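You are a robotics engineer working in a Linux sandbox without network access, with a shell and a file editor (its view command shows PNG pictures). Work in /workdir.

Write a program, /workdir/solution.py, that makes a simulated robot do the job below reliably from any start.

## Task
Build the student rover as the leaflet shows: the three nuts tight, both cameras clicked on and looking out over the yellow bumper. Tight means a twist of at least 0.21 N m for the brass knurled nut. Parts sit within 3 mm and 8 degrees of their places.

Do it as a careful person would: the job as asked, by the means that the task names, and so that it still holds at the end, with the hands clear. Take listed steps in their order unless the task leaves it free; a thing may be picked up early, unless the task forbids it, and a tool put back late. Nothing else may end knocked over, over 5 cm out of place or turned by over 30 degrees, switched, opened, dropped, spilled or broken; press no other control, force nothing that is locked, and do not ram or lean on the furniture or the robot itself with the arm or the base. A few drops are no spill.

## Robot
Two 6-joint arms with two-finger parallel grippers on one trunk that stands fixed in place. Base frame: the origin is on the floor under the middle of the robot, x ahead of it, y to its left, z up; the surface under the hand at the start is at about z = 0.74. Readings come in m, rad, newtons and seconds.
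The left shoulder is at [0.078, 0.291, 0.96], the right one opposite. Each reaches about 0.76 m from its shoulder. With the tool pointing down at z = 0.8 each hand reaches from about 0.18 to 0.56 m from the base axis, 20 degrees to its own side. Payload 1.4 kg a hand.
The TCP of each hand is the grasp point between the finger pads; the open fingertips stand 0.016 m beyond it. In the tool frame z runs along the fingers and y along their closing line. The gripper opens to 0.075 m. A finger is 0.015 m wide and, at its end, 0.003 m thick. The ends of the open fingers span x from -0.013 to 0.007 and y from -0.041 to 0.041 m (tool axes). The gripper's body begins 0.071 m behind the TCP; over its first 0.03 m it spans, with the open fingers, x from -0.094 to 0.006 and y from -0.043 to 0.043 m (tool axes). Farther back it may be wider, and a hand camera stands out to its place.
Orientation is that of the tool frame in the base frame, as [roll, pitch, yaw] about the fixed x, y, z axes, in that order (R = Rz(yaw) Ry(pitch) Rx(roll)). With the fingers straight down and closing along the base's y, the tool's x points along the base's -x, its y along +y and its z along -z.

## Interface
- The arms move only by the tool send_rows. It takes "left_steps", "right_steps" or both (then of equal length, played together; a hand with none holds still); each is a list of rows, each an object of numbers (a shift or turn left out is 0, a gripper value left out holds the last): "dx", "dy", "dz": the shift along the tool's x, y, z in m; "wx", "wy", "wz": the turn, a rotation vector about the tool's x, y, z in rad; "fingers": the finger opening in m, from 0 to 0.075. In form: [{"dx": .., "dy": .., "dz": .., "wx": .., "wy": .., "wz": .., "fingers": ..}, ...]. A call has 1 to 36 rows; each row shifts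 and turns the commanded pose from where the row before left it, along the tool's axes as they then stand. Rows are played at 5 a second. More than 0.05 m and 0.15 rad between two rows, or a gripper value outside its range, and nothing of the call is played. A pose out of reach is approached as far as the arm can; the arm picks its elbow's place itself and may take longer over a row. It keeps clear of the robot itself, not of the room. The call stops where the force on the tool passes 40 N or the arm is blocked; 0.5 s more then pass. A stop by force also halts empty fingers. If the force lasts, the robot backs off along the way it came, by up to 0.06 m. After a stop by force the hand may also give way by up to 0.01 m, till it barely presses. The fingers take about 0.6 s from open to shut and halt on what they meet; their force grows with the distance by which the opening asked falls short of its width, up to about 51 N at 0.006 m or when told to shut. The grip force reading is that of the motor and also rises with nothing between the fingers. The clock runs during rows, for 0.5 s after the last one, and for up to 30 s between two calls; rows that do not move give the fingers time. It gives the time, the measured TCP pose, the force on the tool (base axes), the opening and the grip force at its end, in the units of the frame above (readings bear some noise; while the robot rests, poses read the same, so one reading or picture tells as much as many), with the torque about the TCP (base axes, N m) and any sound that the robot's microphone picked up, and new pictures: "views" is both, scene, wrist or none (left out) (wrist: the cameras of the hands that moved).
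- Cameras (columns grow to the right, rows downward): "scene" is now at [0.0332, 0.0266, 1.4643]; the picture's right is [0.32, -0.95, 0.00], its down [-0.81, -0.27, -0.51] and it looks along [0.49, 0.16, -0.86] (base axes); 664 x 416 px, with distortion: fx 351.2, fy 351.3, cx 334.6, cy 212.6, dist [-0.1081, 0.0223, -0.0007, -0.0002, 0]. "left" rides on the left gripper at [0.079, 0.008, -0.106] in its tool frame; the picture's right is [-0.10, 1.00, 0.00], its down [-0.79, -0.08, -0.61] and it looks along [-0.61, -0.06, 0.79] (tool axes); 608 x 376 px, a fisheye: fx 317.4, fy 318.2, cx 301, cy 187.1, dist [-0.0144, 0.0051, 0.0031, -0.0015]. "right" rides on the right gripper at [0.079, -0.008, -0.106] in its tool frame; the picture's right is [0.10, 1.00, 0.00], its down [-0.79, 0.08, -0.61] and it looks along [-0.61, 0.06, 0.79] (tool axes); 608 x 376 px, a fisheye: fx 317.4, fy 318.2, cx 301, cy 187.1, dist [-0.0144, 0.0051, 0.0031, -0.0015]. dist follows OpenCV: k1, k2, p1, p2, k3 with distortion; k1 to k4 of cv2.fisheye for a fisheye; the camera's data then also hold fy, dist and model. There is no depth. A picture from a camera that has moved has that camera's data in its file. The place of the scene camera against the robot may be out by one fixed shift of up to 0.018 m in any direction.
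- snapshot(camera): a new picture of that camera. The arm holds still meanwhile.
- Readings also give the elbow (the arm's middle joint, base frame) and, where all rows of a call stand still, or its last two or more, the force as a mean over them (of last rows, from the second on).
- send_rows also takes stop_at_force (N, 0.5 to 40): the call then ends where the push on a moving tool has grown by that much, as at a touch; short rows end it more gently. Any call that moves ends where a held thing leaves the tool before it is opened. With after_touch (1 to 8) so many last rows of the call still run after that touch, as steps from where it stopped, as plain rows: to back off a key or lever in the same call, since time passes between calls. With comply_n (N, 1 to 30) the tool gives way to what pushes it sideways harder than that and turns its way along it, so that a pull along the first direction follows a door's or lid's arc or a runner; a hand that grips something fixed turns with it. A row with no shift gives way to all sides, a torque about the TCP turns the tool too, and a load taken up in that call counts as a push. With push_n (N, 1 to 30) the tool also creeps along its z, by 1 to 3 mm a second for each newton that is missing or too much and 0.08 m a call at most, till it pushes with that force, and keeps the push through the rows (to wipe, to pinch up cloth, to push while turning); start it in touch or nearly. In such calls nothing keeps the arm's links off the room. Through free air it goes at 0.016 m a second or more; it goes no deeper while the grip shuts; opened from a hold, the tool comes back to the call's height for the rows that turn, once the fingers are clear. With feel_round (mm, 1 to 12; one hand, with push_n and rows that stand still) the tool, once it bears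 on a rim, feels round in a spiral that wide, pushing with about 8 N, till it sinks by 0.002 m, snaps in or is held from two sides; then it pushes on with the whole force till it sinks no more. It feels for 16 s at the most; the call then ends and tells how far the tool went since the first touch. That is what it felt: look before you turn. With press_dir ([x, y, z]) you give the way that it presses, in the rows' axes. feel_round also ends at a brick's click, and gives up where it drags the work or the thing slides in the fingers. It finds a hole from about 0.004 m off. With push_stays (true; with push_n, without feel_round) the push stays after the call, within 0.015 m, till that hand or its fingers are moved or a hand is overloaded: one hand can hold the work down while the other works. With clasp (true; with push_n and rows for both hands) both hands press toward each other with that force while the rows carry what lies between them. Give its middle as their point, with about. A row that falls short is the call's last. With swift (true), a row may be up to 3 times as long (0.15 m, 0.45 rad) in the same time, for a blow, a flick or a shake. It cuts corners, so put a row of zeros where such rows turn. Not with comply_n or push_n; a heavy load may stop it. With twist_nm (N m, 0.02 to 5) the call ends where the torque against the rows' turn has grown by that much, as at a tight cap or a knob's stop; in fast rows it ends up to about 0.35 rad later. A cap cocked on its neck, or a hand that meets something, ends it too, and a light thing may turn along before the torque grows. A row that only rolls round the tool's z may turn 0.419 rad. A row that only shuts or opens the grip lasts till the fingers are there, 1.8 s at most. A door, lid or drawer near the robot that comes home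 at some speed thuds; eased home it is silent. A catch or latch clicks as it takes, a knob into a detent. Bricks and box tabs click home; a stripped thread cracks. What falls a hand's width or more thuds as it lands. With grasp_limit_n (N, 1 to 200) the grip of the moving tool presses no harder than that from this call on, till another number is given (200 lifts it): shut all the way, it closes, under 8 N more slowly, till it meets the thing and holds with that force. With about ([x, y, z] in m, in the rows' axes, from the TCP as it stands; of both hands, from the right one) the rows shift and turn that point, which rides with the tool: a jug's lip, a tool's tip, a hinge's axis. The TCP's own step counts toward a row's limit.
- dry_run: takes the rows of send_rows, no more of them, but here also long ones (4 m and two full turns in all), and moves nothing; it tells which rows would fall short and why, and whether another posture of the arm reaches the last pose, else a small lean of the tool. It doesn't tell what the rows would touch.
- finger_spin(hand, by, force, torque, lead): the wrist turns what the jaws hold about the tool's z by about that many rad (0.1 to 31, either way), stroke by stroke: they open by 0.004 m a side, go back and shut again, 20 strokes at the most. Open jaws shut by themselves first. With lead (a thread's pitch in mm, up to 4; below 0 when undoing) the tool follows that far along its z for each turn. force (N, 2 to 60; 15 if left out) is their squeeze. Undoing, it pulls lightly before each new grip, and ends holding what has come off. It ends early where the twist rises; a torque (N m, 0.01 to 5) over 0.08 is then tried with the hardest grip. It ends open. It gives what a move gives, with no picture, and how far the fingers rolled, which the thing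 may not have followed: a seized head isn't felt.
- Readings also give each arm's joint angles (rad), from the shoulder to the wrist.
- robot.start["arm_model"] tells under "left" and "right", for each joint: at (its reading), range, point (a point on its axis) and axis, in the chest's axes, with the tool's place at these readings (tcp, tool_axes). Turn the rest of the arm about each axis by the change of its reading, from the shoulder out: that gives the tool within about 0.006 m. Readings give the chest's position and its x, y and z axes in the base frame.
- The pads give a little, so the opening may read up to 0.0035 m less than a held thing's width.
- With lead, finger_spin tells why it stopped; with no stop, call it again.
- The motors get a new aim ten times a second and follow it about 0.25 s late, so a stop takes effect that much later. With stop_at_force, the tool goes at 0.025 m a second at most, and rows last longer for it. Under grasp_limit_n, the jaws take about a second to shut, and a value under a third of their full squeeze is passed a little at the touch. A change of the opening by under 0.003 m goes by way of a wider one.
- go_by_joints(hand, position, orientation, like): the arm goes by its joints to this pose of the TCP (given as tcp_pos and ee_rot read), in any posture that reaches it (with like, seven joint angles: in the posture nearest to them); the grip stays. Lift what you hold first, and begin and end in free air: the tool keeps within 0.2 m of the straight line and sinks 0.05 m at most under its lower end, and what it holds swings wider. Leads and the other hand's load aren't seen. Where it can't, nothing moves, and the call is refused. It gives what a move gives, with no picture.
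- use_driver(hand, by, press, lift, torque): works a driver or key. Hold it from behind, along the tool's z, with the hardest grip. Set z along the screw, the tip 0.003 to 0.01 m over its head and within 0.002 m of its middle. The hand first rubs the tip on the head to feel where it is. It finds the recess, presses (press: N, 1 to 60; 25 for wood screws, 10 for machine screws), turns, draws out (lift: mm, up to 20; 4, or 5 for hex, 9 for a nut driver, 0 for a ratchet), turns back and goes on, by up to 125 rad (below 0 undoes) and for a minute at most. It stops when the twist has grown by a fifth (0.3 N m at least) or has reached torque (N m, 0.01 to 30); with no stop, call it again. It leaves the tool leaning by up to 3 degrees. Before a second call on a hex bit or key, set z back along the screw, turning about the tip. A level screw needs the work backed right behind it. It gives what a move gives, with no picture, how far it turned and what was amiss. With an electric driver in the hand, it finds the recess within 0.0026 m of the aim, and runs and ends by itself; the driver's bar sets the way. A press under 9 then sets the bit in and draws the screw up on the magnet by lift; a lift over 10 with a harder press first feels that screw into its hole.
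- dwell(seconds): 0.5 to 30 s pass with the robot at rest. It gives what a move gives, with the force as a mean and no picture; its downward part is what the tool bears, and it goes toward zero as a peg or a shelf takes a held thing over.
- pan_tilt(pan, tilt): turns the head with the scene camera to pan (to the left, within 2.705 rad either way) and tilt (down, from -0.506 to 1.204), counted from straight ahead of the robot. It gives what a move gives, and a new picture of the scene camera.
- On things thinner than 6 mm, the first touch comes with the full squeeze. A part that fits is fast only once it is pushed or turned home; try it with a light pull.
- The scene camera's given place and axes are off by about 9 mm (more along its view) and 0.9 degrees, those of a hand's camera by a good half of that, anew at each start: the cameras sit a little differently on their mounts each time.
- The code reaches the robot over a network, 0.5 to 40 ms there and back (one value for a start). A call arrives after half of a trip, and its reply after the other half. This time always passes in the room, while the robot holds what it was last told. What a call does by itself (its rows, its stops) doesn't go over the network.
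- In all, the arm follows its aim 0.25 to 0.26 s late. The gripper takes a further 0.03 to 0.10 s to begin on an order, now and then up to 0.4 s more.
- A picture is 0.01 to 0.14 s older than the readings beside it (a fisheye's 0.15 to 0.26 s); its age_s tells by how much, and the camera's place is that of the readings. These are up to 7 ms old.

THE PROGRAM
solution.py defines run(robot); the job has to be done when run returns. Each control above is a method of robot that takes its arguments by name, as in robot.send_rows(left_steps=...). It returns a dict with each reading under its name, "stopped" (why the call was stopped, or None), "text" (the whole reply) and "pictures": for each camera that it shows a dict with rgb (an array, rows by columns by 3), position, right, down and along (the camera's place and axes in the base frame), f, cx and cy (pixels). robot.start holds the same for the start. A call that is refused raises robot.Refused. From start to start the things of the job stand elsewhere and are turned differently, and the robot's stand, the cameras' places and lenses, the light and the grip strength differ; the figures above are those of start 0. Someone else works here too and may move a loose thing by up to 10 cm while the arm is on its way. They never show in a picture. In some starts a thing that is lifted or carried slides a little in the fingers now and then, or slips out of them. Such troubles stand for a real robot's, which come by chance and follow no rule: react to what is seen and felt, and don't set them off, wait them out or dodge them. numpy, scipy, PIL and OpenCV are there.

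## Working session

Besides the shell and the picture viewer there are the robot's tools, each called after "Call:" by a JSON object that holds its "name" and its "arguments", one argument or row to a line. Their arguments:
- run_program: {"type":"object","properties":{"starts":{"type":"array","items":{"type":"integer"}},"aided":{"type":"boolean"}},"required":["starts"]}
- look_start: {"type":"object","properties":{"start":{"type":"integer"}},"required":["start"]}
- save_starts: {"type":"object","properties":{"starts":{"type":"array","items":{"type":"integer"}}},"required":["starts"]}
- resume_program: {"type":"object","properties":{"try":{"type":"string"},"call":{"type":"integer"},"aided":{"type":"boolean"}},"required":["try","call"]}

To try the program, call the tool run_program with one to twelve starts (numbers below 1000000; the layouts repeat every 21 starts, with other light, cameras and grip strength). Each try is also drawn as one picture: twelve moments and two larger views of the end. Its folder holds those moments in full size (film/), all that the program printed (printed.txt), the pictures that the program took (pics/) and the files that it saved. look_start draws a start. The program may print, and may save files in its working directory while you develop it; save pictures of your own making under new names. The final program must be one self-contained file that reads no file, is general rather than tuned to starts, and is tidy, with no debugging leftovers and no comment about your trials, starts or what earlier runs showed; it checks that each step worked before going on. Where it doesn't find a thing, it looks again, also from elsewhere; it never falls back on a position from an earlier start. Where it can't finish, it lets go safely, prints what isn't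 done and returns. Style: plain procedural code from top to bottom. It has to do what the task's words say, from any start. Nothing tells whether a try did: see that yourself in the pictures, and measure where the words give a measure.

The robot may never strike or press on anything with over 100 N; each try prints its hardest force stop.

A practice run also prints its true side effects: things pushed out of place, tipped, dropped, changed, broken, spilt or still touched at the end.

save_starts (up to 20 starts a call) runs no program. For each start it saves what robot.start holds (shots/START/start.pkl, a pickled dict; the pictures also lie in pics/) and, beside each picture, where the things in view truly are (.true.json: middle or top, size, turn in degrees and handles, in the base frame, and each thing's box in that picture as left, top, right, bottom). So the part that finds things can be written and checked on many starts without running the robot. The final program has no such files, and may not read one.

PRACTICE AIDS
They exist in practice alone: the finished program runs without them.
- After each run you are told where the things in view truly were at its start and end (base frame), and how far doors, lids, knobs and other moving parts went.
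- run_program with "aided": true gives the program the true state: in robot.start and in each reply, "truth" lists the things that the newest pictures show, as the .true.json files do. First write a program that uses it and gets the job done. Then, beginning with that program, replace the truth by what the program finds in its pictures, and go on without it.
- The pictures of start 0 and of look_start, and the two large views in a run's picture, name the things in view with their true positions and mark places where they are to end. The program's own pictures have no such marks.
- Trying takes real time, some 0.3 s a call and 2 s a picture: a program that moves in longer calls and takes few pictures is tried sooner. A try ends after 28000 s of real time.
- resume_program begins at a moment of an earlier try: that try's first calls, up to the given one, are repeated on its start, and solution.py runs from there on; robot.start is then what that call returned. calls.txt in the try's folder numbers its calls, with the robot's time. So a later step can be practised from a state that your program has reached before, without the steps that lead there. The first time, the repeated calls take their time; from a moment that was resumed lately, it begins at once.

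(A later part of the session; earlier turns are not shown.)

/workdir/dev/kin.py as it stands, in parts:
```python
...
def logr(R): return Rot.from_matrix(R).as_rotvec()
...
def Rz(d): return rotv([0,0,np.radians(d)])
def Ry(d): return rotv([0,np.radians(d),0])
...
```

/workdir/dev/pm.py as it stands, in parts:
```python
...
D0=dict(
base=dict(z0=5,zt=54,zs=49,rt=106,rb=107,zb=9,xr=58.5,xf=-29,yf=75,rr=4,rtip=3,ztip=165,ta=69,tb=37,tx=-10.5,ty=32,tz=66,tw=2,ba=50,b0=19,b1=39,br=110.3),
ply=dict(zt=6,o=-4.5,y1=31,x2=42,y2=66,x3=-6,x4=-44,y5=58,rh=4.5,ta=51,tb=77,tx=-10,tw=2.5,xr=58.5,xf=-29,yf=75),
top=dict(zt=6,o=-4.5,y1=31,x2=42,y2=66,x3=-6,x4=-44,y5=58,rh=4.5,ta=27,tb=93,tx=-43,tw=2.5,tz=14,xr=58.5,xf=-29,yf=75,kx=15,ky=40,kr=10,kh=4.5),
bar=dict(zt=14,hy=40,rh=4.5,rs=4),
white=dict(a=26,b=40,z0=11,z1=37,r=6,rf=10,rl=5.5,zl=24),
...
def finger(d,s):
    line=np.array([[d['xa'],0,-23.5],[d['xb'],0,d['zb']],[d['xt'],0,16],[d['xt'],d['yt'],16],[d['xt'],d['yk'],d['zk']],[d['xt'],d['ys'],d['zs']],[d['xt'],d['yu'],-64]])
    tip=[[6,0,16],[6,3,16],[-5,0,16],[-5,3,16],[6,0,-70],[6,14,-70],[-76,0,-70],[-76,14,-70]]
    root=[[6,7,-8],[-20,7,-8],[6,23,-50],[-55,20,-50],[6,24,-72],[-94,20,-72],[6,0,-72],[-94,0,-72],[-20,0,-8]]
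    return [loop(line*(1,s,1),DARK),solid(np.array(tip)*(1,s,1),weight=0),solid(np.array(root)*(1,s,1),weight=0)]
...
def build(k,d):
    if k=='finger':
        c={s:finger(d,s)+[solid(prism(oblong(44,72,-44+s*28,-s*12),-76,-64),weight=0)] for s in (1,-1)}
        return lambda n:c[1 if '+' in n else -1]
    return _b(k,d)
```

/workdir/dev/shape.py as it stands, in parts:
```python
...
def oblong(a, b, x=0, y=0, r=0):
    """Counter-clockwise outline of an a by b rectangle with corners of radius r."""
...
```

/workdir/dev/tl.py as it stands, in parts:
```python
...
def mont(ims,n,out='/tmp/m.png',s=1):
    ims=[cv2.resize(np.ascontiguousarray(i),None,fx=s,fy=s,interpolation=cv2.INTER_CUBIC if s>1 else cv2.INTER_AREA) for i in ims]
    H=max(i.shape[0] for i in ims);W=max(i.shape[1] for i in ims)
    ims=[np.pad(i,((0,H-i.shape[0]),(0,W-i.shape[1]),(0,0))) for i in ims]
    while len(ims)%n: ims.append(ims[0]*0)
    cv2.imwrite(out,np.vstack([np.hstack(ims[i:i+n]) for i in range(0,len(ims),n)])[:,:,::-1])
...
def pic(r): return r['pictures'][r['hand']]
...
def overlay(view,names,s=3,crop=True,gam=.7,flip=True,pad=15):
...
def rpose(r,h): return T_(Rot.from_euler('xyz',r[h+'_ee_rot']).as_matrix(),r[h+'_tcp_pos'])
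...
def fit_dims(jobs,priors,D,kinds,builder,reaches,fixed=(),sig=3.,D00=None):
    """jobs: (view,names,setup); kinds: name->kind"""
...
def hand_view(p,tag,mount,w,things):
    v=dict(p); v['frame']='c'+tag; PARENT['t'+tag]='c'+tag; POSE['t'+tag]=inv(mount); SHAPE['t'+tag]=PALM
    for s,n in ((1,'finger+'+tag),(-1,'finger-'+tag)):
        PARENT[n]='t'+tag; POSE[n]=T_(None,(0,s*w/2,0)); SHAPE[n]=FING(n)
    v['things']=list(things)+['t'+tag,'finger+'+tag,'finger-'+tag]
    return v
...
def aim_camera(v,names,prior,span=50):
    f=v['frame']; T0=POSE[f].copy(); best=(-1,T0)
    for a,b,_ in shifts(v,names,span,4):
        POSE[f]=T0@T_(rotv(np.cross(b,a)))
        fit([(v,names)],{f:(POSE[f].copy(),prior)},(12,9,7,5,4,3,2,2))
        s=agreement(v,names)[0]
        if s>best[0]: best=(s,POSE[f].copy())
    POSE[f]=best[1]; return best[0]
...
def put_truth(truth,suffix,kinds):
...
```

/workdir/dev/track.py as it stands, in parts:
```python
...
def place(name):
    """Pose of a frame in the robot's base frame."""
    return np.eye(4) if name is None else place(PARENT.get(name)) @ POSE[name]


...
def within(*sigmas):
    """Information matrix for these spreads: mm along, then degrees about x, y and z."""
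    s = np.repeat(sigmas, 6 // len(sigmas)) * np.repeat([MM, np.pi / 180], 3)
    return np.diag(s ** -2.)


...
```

View /tmp/m.png

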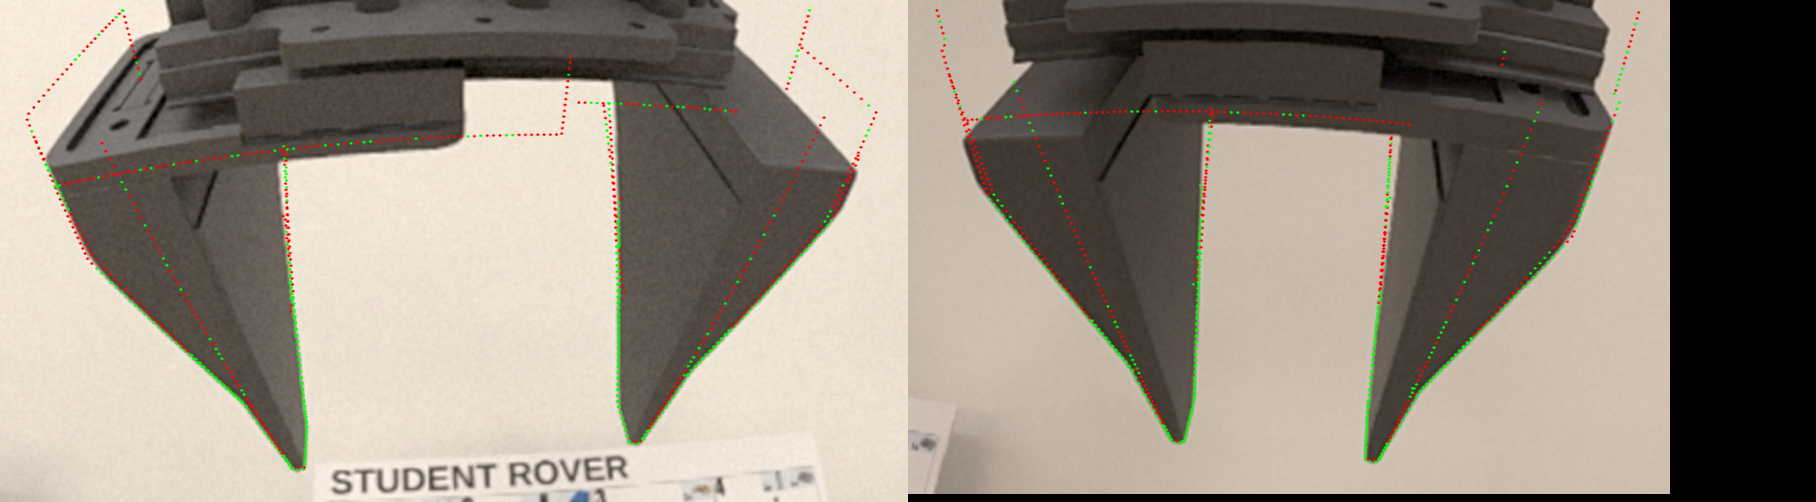

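```bash
cd /workdir; python3 - <<'E'
s=open('dev/pm.py').read()
s=s.replace("[6,0,-70],[6,14,-70],[-76,0,-70],[-76,14,-70]]","[6,0,-66],[6,14,-66],[-64,0,-66],[-64,14,-66]]").replace("[6,24,-72],[-94,20,-72],[6,0,-72],[-94,0,-72],[-20,0,-8]]","[6,24,-65],[-94,20,-65],[6,0,-65],[-94,0,-65],[-20,0,-8]]").replace("oblong(44,72,-44+s*28,-s*12),-76,-64","oblong(44,60,-44+s*28,-s*12),-74,-61")
open('dev/pm.py','w').write(s)
E
cat > /tmp/t.py <<'E'
exec(open('dev/tl.py').read())
Ms=pickle.load(open('dev/mounts2.pkl','rb'));C4=pickle.load(open('dev/cams4.pkl','rb'))
L=pickle.load(open('runs/005_start4/log.pkl','rb'))
kinds={};names=put_truth(L[0]['truth'],'',kinds)
jobs=[];pri={}
t0=time.time()
for i in list(range(14,25))+[28,29,30,31,32,33,34,35,36,37,25,26,27]:
    r=L[i];v=hand_view(pic(r),str(i),Ms[4,'left'],.075,names); f=v['frame']
    T=rpose(r,'left'); a=np.degrees(np.arctan2(T[1,3]-.3,T[0,3]-.06)); T[:3,:3]=Rz(a)@Ry(-3.3)@Rz(-a)@T[:3,:3]
    POSE[f]=T@Ms[4,'left']
    s=aim_camera(v,names,within(8,2),40)
    d=place('t'+str(i)); T=rpose(r,'left')
    print(i,round(s,2),(d[:3,3]-T[:3,3])*1e3,np.degrees(logr(d[:3,:3]@T[:3,:3].T)))
    if s>.3: jobs.append((v,names,None)); pri[f]=(POSE[f].copy(),within(20,5))
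print(time.time()-t0)
for n in names:
    if kinds[n] in('base','ply','top','bar','bat','comp','nut'): pri[n]=(POSE[n].copy(),within(.3,.3,.001,.001,.001,.3))
sd=fit_dims(jobs,pri,D0,kinds,build,(8,6,5,4,3,3,2,2),fixed=[('ply','o'),('top','o')])
for k in D0:
    if k in kinds.values(): print(k,' '.join(f'{p}={v:.1f}({sd.get((k,p),0):.1f})' for p,v in D0[k].items()))
json.dump(D0,open('dev/dims1.json','w'))
mont([overlay(jobs[i][0],names,1.6,False) for i in (0,2,7,12)],2)
print(time.time()-t0)
E
python3 /tmp/t.py
```

```text
14 0.57 [-2.19 -2.41  7.41] [-0.62 -3.21 -0.29]
15 0.62 [ 1.56 -2.61  4.1 ] [-0.29 -3.42 -0.23]
16 0.59 [ 3.65 -3.98  0.59] [-0.66 -3.26 -0.21]
17 0.58 [1.7  0.85 4.52] [ 0.51 -3.3  -0.01]
18 0.54 [0.73 1.28 6.87] [ 0.73 -3.25 -0.65]
19 0.61 [ 1.86 -1.62  5.71] [-0.6  -3.28 -0.53]
20 0.61 [-1.06 -4.51  5.11] [-1.27 -3.36 -0.5 ]
21 0.58 [ 2.51 -1.    1.76] [-0.51 -3.37 -0.41]
22 0.61 [ 0.13 -1.31  4.06] [-0.82 -3.34 -0.37]Traceback (most recent call last):
  File "/tmp/t.py", line 8, in <module>
    r=L[i];v=hand_view(pic(r),str(i),Ms[4,'left'],.075,names); f=v['frame']
                       ~~~^^^
  File "<string>", line 10, in pic
KeyError: 'left'
```

View /tmp/m.png

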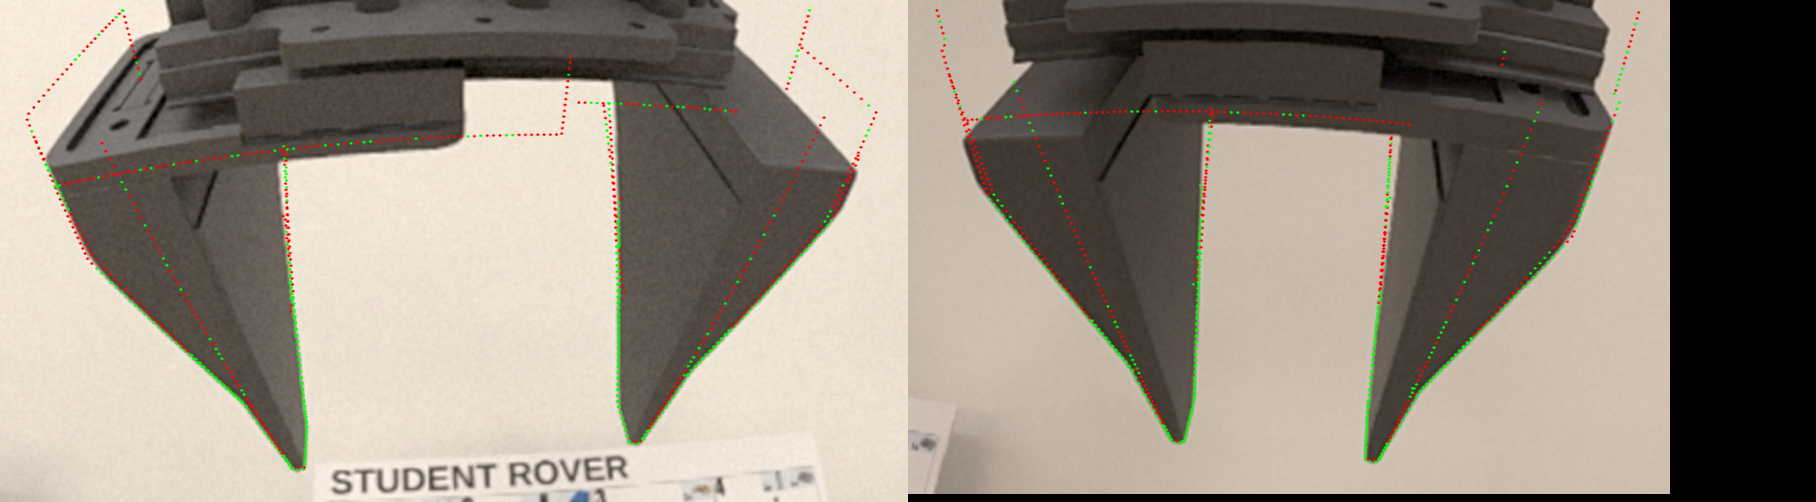

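```bash
cd /workdir; ls; ls dev; cat dev/kin.py dev/cam.py dev/mv0.py
```

```text
dev
pics
runs
shots
solution.py
start0
cam.py
cams4.pkl
dims.json
e2.py
e3.py
e4.py
e5.py
kin.py
mounts.pkl
mounts2.pkl
mv0.py
pm.py
shape.py
tl.py
track.py
import numpy as np, pickle, cv2, time
from scipy.spatial.transform import Rotation as Rot
DOWN=np.diag([-1.,1,-1])
ARM={}
def rotv(v): return cv2.Rodrigues(np.asarray(v,float))[0]
def logr(R): return Rot.from_matrix(R).as_rotvec()
def T_(R=None,p=(0,0,0)):
    T=np.eye(4)
    if R is not None: T[:3,:3]=R
    T[:3,3]=p
    return T
def inv(T): return T_(T[:3,:3].T,-T[:3,:3].T@T[:3,3])
def Rz(d): return rotv([0,0,np.radians(d)])
def Ry(d): return rotv([0,np.radians(d),0])
def Rx(d): return rotv([np.radians(d),0,0])
def ori(yaw=0,pitch=0,roll=0): return Rz(yaw)@Ry(-pitch)@DOWN@Rz(roll)
J6=[0,1,3,4,5,6]
def load_arms(start):
    C=np.array(start['chest axes']).T; c=np.array(start['chest position'])
    for h,m in start['arm_model'].items():
        ax=np.array(m['axis'])[J6]@C.T
        ARM[h]=dict(at=np.array(m['at'])[J6],range=np.array(m['range'])[J6],point=np.array(m['point'])[J6]@C.T+c,axis=ax/np.linalg.norm(ax,axis=1)[:,None],
          tool=T_(Rot.from_matrix(C@np.array(m['tool_axes']).T).as_matrix(),C@np.array(m['tcp'])+c))
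def fk(h,q):
    a=ARM[h]; R=np.eye(3); p=np.zeros(3); ax=[]; pt=[]
    for i in range(6):
        ax.append(R@a['axis'][i]); pt.append(R@a['point'][i]+p)
        Ri=rotv(a['axis'][i]*(q[i]-a['at'][i]))
        p=p+R@(a['point'][i]-Ri@a['point'][i]); R=R@Ri
    T=T_(R,p)@a['tool']; ax=np.array(ax); pt=np.array(pt)
    return T,np.vstack([np.cross(ax,T[:3,3]-pt).T,ax.T]),pt
def ik(h,T,q=None):
    a=ARM[h]
    if q is None:
        d=T[:3,3]-a['point'][0]; b=np.arctan2(d[1],d[0])*a['axis'][0][2]
        q=np.array([b,.7,1.2,.9,1.57,0])
    q=np.array(q,float)
    for _ in range(40):
        F,J,_p=fk(h,q)
        e=np.r_[T[:3,3]-F[:3,3],logr(T[:3,:3]@F[:3,:3].T)]
        if np.abs(e).max()<1e-5: break
        dq=np.linalg.solve(J.T@J+1e-5*np.eye(6),J.T@e)
        q+=dq*min(1,.4/np.abs(dq).max())
        q[2]=max(q[2],.28)
    else: return q,-1.
    q[5]=(q[5]+np.pi)%(2*np.pi)-np.pi
    return q,min((q-a['range'][:,0]).min(),(a['range'][:,1]-q).min(),q[2]-.3)
def cam_pose(p):
    return T_(Rot.from_matrix(np.array([p['right'],p['down'],p['along']]).T).as_matrix(),p['position'])
def project(p,X):
    X=np.asarray(X,float); k=p['dist']
    if p['model']=='fisheye':
        r=np.hypot(X[...,0],X[...,1])+1e-12; t=np.arctan2(r,X[...,2]); tt=np.minimum(t,1.3)**2
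        s=t*(1+tt*(k[0]+tt*(k[1]+tt*(k[2]+tt*k[3]))))/r
        x,y=X[...,0]*s,X[...,1]*s
    else:
        a,b=X[...,0]/X[...,2],X[...,1]/X[...,2]; rr=a*a+b*b
        s=1+rr*(k[0]+rr*(k[1]+rr*k[4]))
        x=a*s+2*k[2]*a*b+k[3]*(rr+2*a*a); y=b*s+k[2]*(rr+2*b*b)+2*k[3]*a*b
    return np.stack([p['f']*x+p['cx'],p['fy']*y+p['cy']],-1)
def rays(p,uv):
    uv=np.asarray(uv,float); K=np.array([[p['f'],0,p['cx']],[0,p['fy'],p['cy']],[0,0,1]])
    f=cv2.fisheye.undistortPoints if p['model']=='fisheye' else cv2.undistortPoints
    n=f(uv.reshape(-1,1,2),K,np.array(p['dist'],float)).reshape(-1,2)
    d=np.c_[n,np.ones(len(n))]
    return (d/np.linalg.norm(d,axis=1)[:,None]).reshape(uv.shape[:-1]+(3,))
def on_plane(p,uv,z,T=None):
    T=cam_pose(p) if T is None else T
    d=rays(p,uv)@T[:3,:3].T
    return T[:3,3]+d*((z-T[2,3])/d[...,2:3])
def tr(T,X): return np.asarray(X,float)@T[:3,:3].T+T[:3,3]
LOG=[]; S={}; CMD={}
def pose(h,r=None):
    r=r or S['r']
    return T_(Rot.from_euler('xyz',r[h+'_ee_rot']).as_matrix(),r[h+'_tcp_pos'])
def joints(h,r=None): return np.array((r or S['r'])[h+'_joint angles'])[J6]
def begin(robot):
    S['robot']=robot; S['r']=robot.start; load_arms(robot.start)
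    for h in ARM: CMD[h]=pose(h)
def rows_to(T0,T,step=.03,turn=.12):
    rv=logr(T0[:3,:3].T@T[:3,:3]); d=T[:3,3]-T0[:3,3]
    n=int(max(1,np.ceil(np.linalg.norm(d)/step),np.ceil(np.linalg.norm(rv)/turn)))
    return [dict(zip(('dx','dy','dz','wx','wy','wz'),map(float,[*((T0[:3,:3]@rotv(rv*i/n)).T@d/n),*(rv/n)]))) for i in range(n)]
def go(h,T,views=None,tag='',fingers=None,step=.03,rest=2,**kw):
    q=joints(h); T0=CMD[h]; rv=logr(T0[:3,:3].T@T[:3,:3])
    for s in np.linspace(.2,1,5):
        q,m=ik(h,T_(T0[:3,:3]@rotv(rv*s),T0[:3,3]*(1-s)+T[:3,3]*s),q)
        if m<0: print('SKIP',tag,h,T[:3,3],s,np.round(q,2)); return None
    rows=rows_to(T0,T,step)+[{} for _ in range(rest)]
    if fingers is not None: rows[0]['fingers']=fingers
    kw[h+'_steps']=rows
    if views: kw['views']=views
    r=S['r']=S['robot'].send_rows(**kw); CMD[h]=T
    M=pose(h)
    print(len(LOG),tag,h,np.round(T[:3,3],4),'err',np.round((M[:3,3]-T[:3,3])*1e3,1),np.round(np.degrees(logr(M[:3,:3]@T[:3,:3].T)),2),'dq',np.round((joints(h)-q)*1e3),r['stopped'],r[h+'_contact_force'],r[h+'_width'],r['time_s'])
    r=dict(r); r['tag']=tag; r['cmd']=T; r['hand']=h
    LOG.append(r)
    return r
CAM={'left':T_(Rot.from_matrix(np.array([[-.1,1,0],[-.79,-.08,-.61],[-.61,-.06,.79]]).T).as_matrix(),[.079,.008,-.106]),
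     'right':T_(Rot.from_matrix(np.array([[.1,1,0],[-.79,.08,-.61],[-.61,.06,.79]]).T).as_matrix(),[.079,-.008,-.106])}
def view_pose(h,target,R,dist,up=10):
    d=CAM[h][:3,:3]@[0,-np.sin(np.radians(up)),np.cos(np.radians(up))]
    return T_(R,np.array(target)-R@(CAM[h][:3,3]+d*dist))
```

```bash
cd /workdir; cat dev/shape.py dev/track.py
```

```text
from scipy.spatial import ConvexHull
MM = 0.001
DARK, LIGHT = (-.58, -.58, -.58), (.58, .58, .58)
BLUE, RED, YELLOW, ANY = (-.85, -.2, .5), (.35, -.75, -.55), (.5, .3, -.8), (0, 0, 0)


def circle(r, x=0, y=0, n=32):
    a = np.arange(n) * 2 * np.pi / n
    return np.c_[x + r * np.cos(a), y + r * np.sin(a)]


def oblong(a, b, x=0, y=0, r=0):
    """Counter-clockwise outline of an a by b rectangle with corners of radius r."""
    out = []
    for k, (sx, sy) in enumerate(((1, 1), (-1, 1), (-1, -1), (1, -1))):
        for t in (k + np.linspace(0, 1, 7 if r else 1)) * np.pi / 2:
            out.append((x + sx * (a / 2 - r) + r * np.cos(t), y + sy * (b / 2 - r) + r * np.sin(t)))
    return np.array(out)


def level(outline, z):
    return np.c_[outline, np.full(len(outline), float(z))]


def front(outline, x):
    return level(outline, x)[:, [2, 0, 1]]


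def prism(outline, z0, z1):
    return np.vstack([level(outline, z0), level(outline, z1)])


def turned(profile, x=0, y=0, n=32):
    return np.vstack([level(circle(r, x, y, n), z) for r, z in profile])


def rounded_box(a, b, z0, z1, r):
    rings = []
    for t in np.linspace(0, np.pi / 2, 4):
        inset, rise = r * (1 - np.cos(t)), r * (1 - np.sin(t))
        rings.append(prism(oblong(a - 2 * inset, b - 2 * inset, r=r - inset + 1e-6)[np.arange(28) % 7 % 2 == 0], z0 + rise, z1 - rise))
    return np.vstack(rings)


def solid(points, tone=ANY, weight=1.0):
    """A convex body: it hides what is behind it, and its outline counts with this weight."""
    points = np.asarray(points, float) * MM
    hull = ConvexHull(points)
    points = points[hull.vertices]
    middle = (points.min(0) + points.max(0)) / 2
    planes = hull.equations[np.unique(hull.equations.round(5), axis=0, return_index=True)[1]]
    return dict(points=points, planes=planes, middle=middle, radius=np.linalg.norm(points - middle, axis=1).max(),
                tone=tone, weight=weight)


def loop(points, tone=ANY, weight=1.0):
    """A closed line on a surface; tone tells how its inside differs from its outside."""
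    return dict(points=np.asarray(points, float) * MM, tone=tone, weight=weight)


def tray(a, b, x, y, z0, z1, wall, tone=LIGHT):
    """Four walls round an a by b floor."""
    rim = [loop(level(oblong(a + 2 * wall, b + 2 * wall, x, y), z1), tone),
           loop(level(oblong(a, b, x, y), z1), tuple(-np.array(tone)))]
    walls = [oblong(wall, b + 2 * wall, x + s * (a + wall) / 2, y) for s in (1, -1)]
    walls += [oblong(a + 2 * wall, wall, x, y + s * (b + wall) / 2) for s in (1, -1)]
    return rim + [solid(prism(w, z0, z1), weight=0) for w in walls]
POSE, PARENT, SHAPE = {}, {}, {}


def chain(name):
    return [] if name is None else [name] + chain(PARENT.get(name))


def place(name):
    """Pose of a frame in the robot's base frame."""
    return np.eye(4) if name is None else place(PARENT.get(name)) @ POSE[name]


def twist(T):
    return np.r_[T[:3, 3], logr(T[:3, :3])]


def untwist(x):
    return T_(rotv(x[3:]), x[:3])


def hidden(view, X, owner):
    """Which of the points X (camera frame) lie behind a body, or close beside a body of another thing."""
    out = np.zeros(len(X), bool)
    far = np.linalg.norm(X, axis=1)
    from_world = inv(place(view['frame']))
    for name in view['things']:
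        T = from_world @ place(name)
        eye, D = inv(T)[:3, 3], X @ T[:3, :3]
        margin = np.where(owner == name, -.4 * MM, 1.2 * MM if 'finger' in name else -.1 * MM)
        for body in SHAPE[name]:
            if 'planes' not in body:
                continue
            to_middle = body['middle'] - eye
            along = D @ to_middle / far
            near = np.flatnonzero(~out & (to_middle @ to_middle - along ** 2 < (body['radius'] + 2 * MM) ** 2))
            if len(near):
                rate = D[near] @ body['planes'][:, :3].T
                room = margin[near, None] - body['planes'][:, :3] @ eye - body['planes'][:, 3]
                t = room / np.where(np.abs(rate) < 1e-12, 1e-12, rate)
                enter = np.where(rate < 0, t, 0).max(1)
                leave = np.where(rate >= 0, t, 1).min(1)
                out[near] |= np.maximum(enter, 0) < np.minimum(leave, 1)
    return out


def edges(view, names, spacing=3.0):
    """Points along the edges of the named things that this view should show."""
    from_world = inv(place(view['frame']))
    found = []
    for name in names:
        T = from_world @ place(name)
        for index, body in enumerate(SHAPE[name]):
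            if not body['weight']:
                continue
            V = tr(T, body['points'])
            if 'planes' in body:
                ahead = V.mean(0) / np.linalg.norm(V.mean(0))
                side = np.cross([0, 1, 0], ahead)
                if (V @ ahead).min() < .01:
                    continue
                flat = np.c_[V @ side, V @ np.cross(ahead, side)] / (V @ ahead)[:, None]
                V = V[cv2.convexHull(flat.astype(np.float32), returnPoints=False)[:, 0]]
            uv = project(view, V)
            step, hop = np.roll(V, -1, 0) - V, np.roll(uv, -1, 0) - uv
            sense = np.sign(np.sum(uv[:, 0] * hop[:, 1] - uv[:, 1] * hop[:, 0]))
            run = np.r_[0, np.cumsum(np.linalg.norm(hop, axis=1) + 1e-9)]
            count = max(6, int(run[-1] / spacing))
            at = np.interp((np.arange(count) + .5) * run[-1] / count, run, np.arange(len(run)))
            i = at.astype(int)
            X = V[i] + step[i] * (at - i)[:, None]
            uv = project(view, X)
            way = project(view, X + step[i] * 1e-3) - uv
            way /= np.linalg.norm(way, axis=1)[:, None] + 1e-18
            found.append((X, uv, sense * np.c_[way[:, 1], -way[:, 0]], np.tile(body['tone'], (count, 1)),
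                          np.full(count, body['weight']), np.full(count, name), np.full(count, index)))
    keys = 'X', 'uv', 'normal', 'tone', 'weight', 'owner', 'body'
    if not found:
        return None
    E = {key: np.concatenate(column) for key, column in zip(keys, zip(*found))}
    rows, columns = view['rgb'].shape[:2]
    E = subset(E, (E['uv'] > 4).all(1) & (E['uv'] < (columns - 5, rows - 5)).all(1)
               & (E['X'][:, 2] > .53 * np.linalg.norm(E['X'], axis=1)))
    E = subset(E, ~hidden(view, E['X'], E['owner']))
    return E if len(E['X']) else None


def subset(E, keep):
    return {key: column[keep] for key, column in E.items()}


def prepare(view):
    if 'smooth' not in view:
        view['smooth'] = cv2.GaussianBlur(view['rgb'].astype(np.float32), (0, 0), .6)
        strip = cv2.blur(view['smooth'], (1, 4))
        view['grain'] = max(1.0, np.median(np.linalg.norm(strip[:, 2:] - strip[:, :-2], axis=2)))


def match(view, E, reach):
    """How far along its normal the picture's edge lies from each point, and how clear it is (0 to 1)."""
    prepare(view)
    offsets = np.arange(-reach - 1.5, reach + 1.6, .5)
    n = E['normal'][:, None]
    profile = 0
    for aside in (-1.5, -.5, .5, 1.5):
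        at = (E['uv'][:, None] + n * offsets[:, None] + aside * n[..., ::-1] * (1, -1)).astype(np.float32)
        profile = profile + cv2.remap(view['smooth'], at, None, cv2.INTER_CUBIC, borderMode=cv2.BORDER_REPLICATE) / 4
    drop = profile[:, :-4] - profile[:, 4:]
    strength = np.linalg.norm(drop, axis=2)
    toned = np.einsum('ndc,nc->nd', drop, E['tone'])
    strength = np.where(E['tone'].any(1)[:, None], np.maximum(toned, 0), strength)
    a, b, c = strength[:, :-2], strength[:, 1:-1], strength[:, 2:]
    clear = b ** 2 / (b ** 2 + (2.5 * view['grain']) ** 2) * ((b > a) & (b >= c) & (b > 1.3 * view['grain']))
    where = offsets[3:-3] + .25 * (a - c) / np.minimum(a - 2 * b + c, -1e-6) * (clear > 0)
    best = np.argmax(clear * b ** .25 * np.exp(-(where / reach) ** 2), axis=1)
    rows = np.arange(len(best))
    return where[rows, best], clear[rows, best]


def slopes(view, E, free):
    """How each edge point moves along its normal, in pixels, per twist of each free frame."""
    g = np.stack([np.sum((project(view, E['X'] + d) - E['uv']) * E['normal'], 1) for d in np.eye(3) * 1e-6], 1) * 1e6
    J = np.zeros((len(g), 6 * len(free)))
    camera = place(view['frame'])
    for k, frame in enumerate(free):
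        riders = [name for name in np.unique(E['owner']) if frame in chain(name)]
        sign = np.isin(E['owner'], riders) * 1. - (frame in chain(view['frame']))
        if sign.any():
            T = inv(place(frame)) @ camera
            local = g @ T[:3, :3].T
            J[:, 6 * k:6 * k + 6] = np.c_[local, np.cross(tr(T, E['X']), local)] * sign[:, None]
    return J


def fit(jobs, priors, reaches=(6, 4, 3, 2, 2)):
    """Move the frames in priors {frame: (pose, information)} till the edges of jobs [(view, names)] fit."""
    free = list(priors)
    for reach in reaches:
        J, miss, weight = [np.zeros((0, 6 * len(free)))], [[]], [[]]
        for view, names in jobs:
            E = edges(view, names)
            if E:
                where, clear = match(view, E, reach)
                J.append(slopes(view, E, free))
                miss.append(where)
                weight.append(clear * E['weight'])
        J, miss, weight = np.vstack(J), np.concatenate(miss), np.concatenate(weight)
        info = block_diag(*[priors[frame][1] for frame in free])
        off = np.concatenate([twist(inv(priors[frame][0]) @ POSE[frame]) for frame in free])
        x = np.zeros(len(off))
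        for scale in np.array([.6, .4, .25, .25]) * reach:
            w = weight / (1 + ((miss - J @ x) / scale) ** 2) ** 1.5
            H = J.T @ (J * w[:, None]) + info
            x = np.linalg.solve(H, J.T @ (w * miss) - info @ off)
        for k, frame in enumerate(free):
            POSE[frame] = POSE[frame] @ untwist(x[6 * k:6 * k + 6])
    return np.linalg.inv(H)


def agreement(view, names):
    """The share of the things' edges that the picture confirms, and how many edge points there are."""
    E = edges(view, names)
    if not E:
        return 0.0, 0
    where, clear = match(view, E, 2)
    return np.average(clear * np.exp(-(where / 1.2) ** 2), weights=E['weight']), len(where)


def within(*sigmas):
    """Information matrix for these spreads: mm along, then degrees about x, y and z."""
    s = np.repeat(sigmas, 6 // len(sigmas)) * np.repeat([MM, np.pi / 180], 3)
    return np.diag(s ** -2.)


def shifts(view, names, span, count=3):
    """The likeliest shifts, within span pixels, of the things' edges in the picture."""
    E = edges(view, names)
    if not E:
        return []
    prepare(view)
    E = subset(E, slice(None, None, 1 + len(E['uv']) // 300))
    if 'slope' not in view:
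        soft = cv2.GaussianBlur(view['smooth'], (0, 0), .8)
        view['slope'] = [np.pad(cv2.Sobel(soft, -1, dx, 1 - dx) / 4, ((200, 200), (200, 200), (0, 0))) for dx in (1, 0)]
    score = np.zeros((2 * span + 1, 2 * span + 1), np.float32)
    for (u, v), (nx, ny), tone, weight in zip(E['uv'].round().astype(int) + 200, E['normal'].astype(np.float32),
                                               E['tone'].astype(np.float32), E['weight']):
        gx, gy = (g[v - span:v + span + 1, u - span:u + span + 1] for g in view['slope'])
        if tone.any():
            gx, gy = gx @ tone, gy @ tone
            s = np.maximum(-gx * nx - gy * ny - np.abs(gx * ny - gy * nx), 0) ** 2
        else:
            s = np.maximum(((gx * nx + gy * ny) ** 2 - 3 * (gx * ny - gy * nx) ** 2) @ np.ones(3, np.float32), 0)
        score += weight * s / (s + (2 * view['grain']) ** 2)
    score = cv2.GaussianBlur(score, (0, 0), 1)
    v, u = np.nonzero(score == cv2.dilate(score, np.ones((7, 7))))
    order = np.argsort(-score[v, u])[:count]
    order = order[score[v, u][order] > .7 * score.max()]
    middle = E['uv'].mean(0)
    return [(rays(view, middle), rays(view, middle + (u[i] - span, v[i] - span)), E['X'].mean(0)) for i in order]
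```

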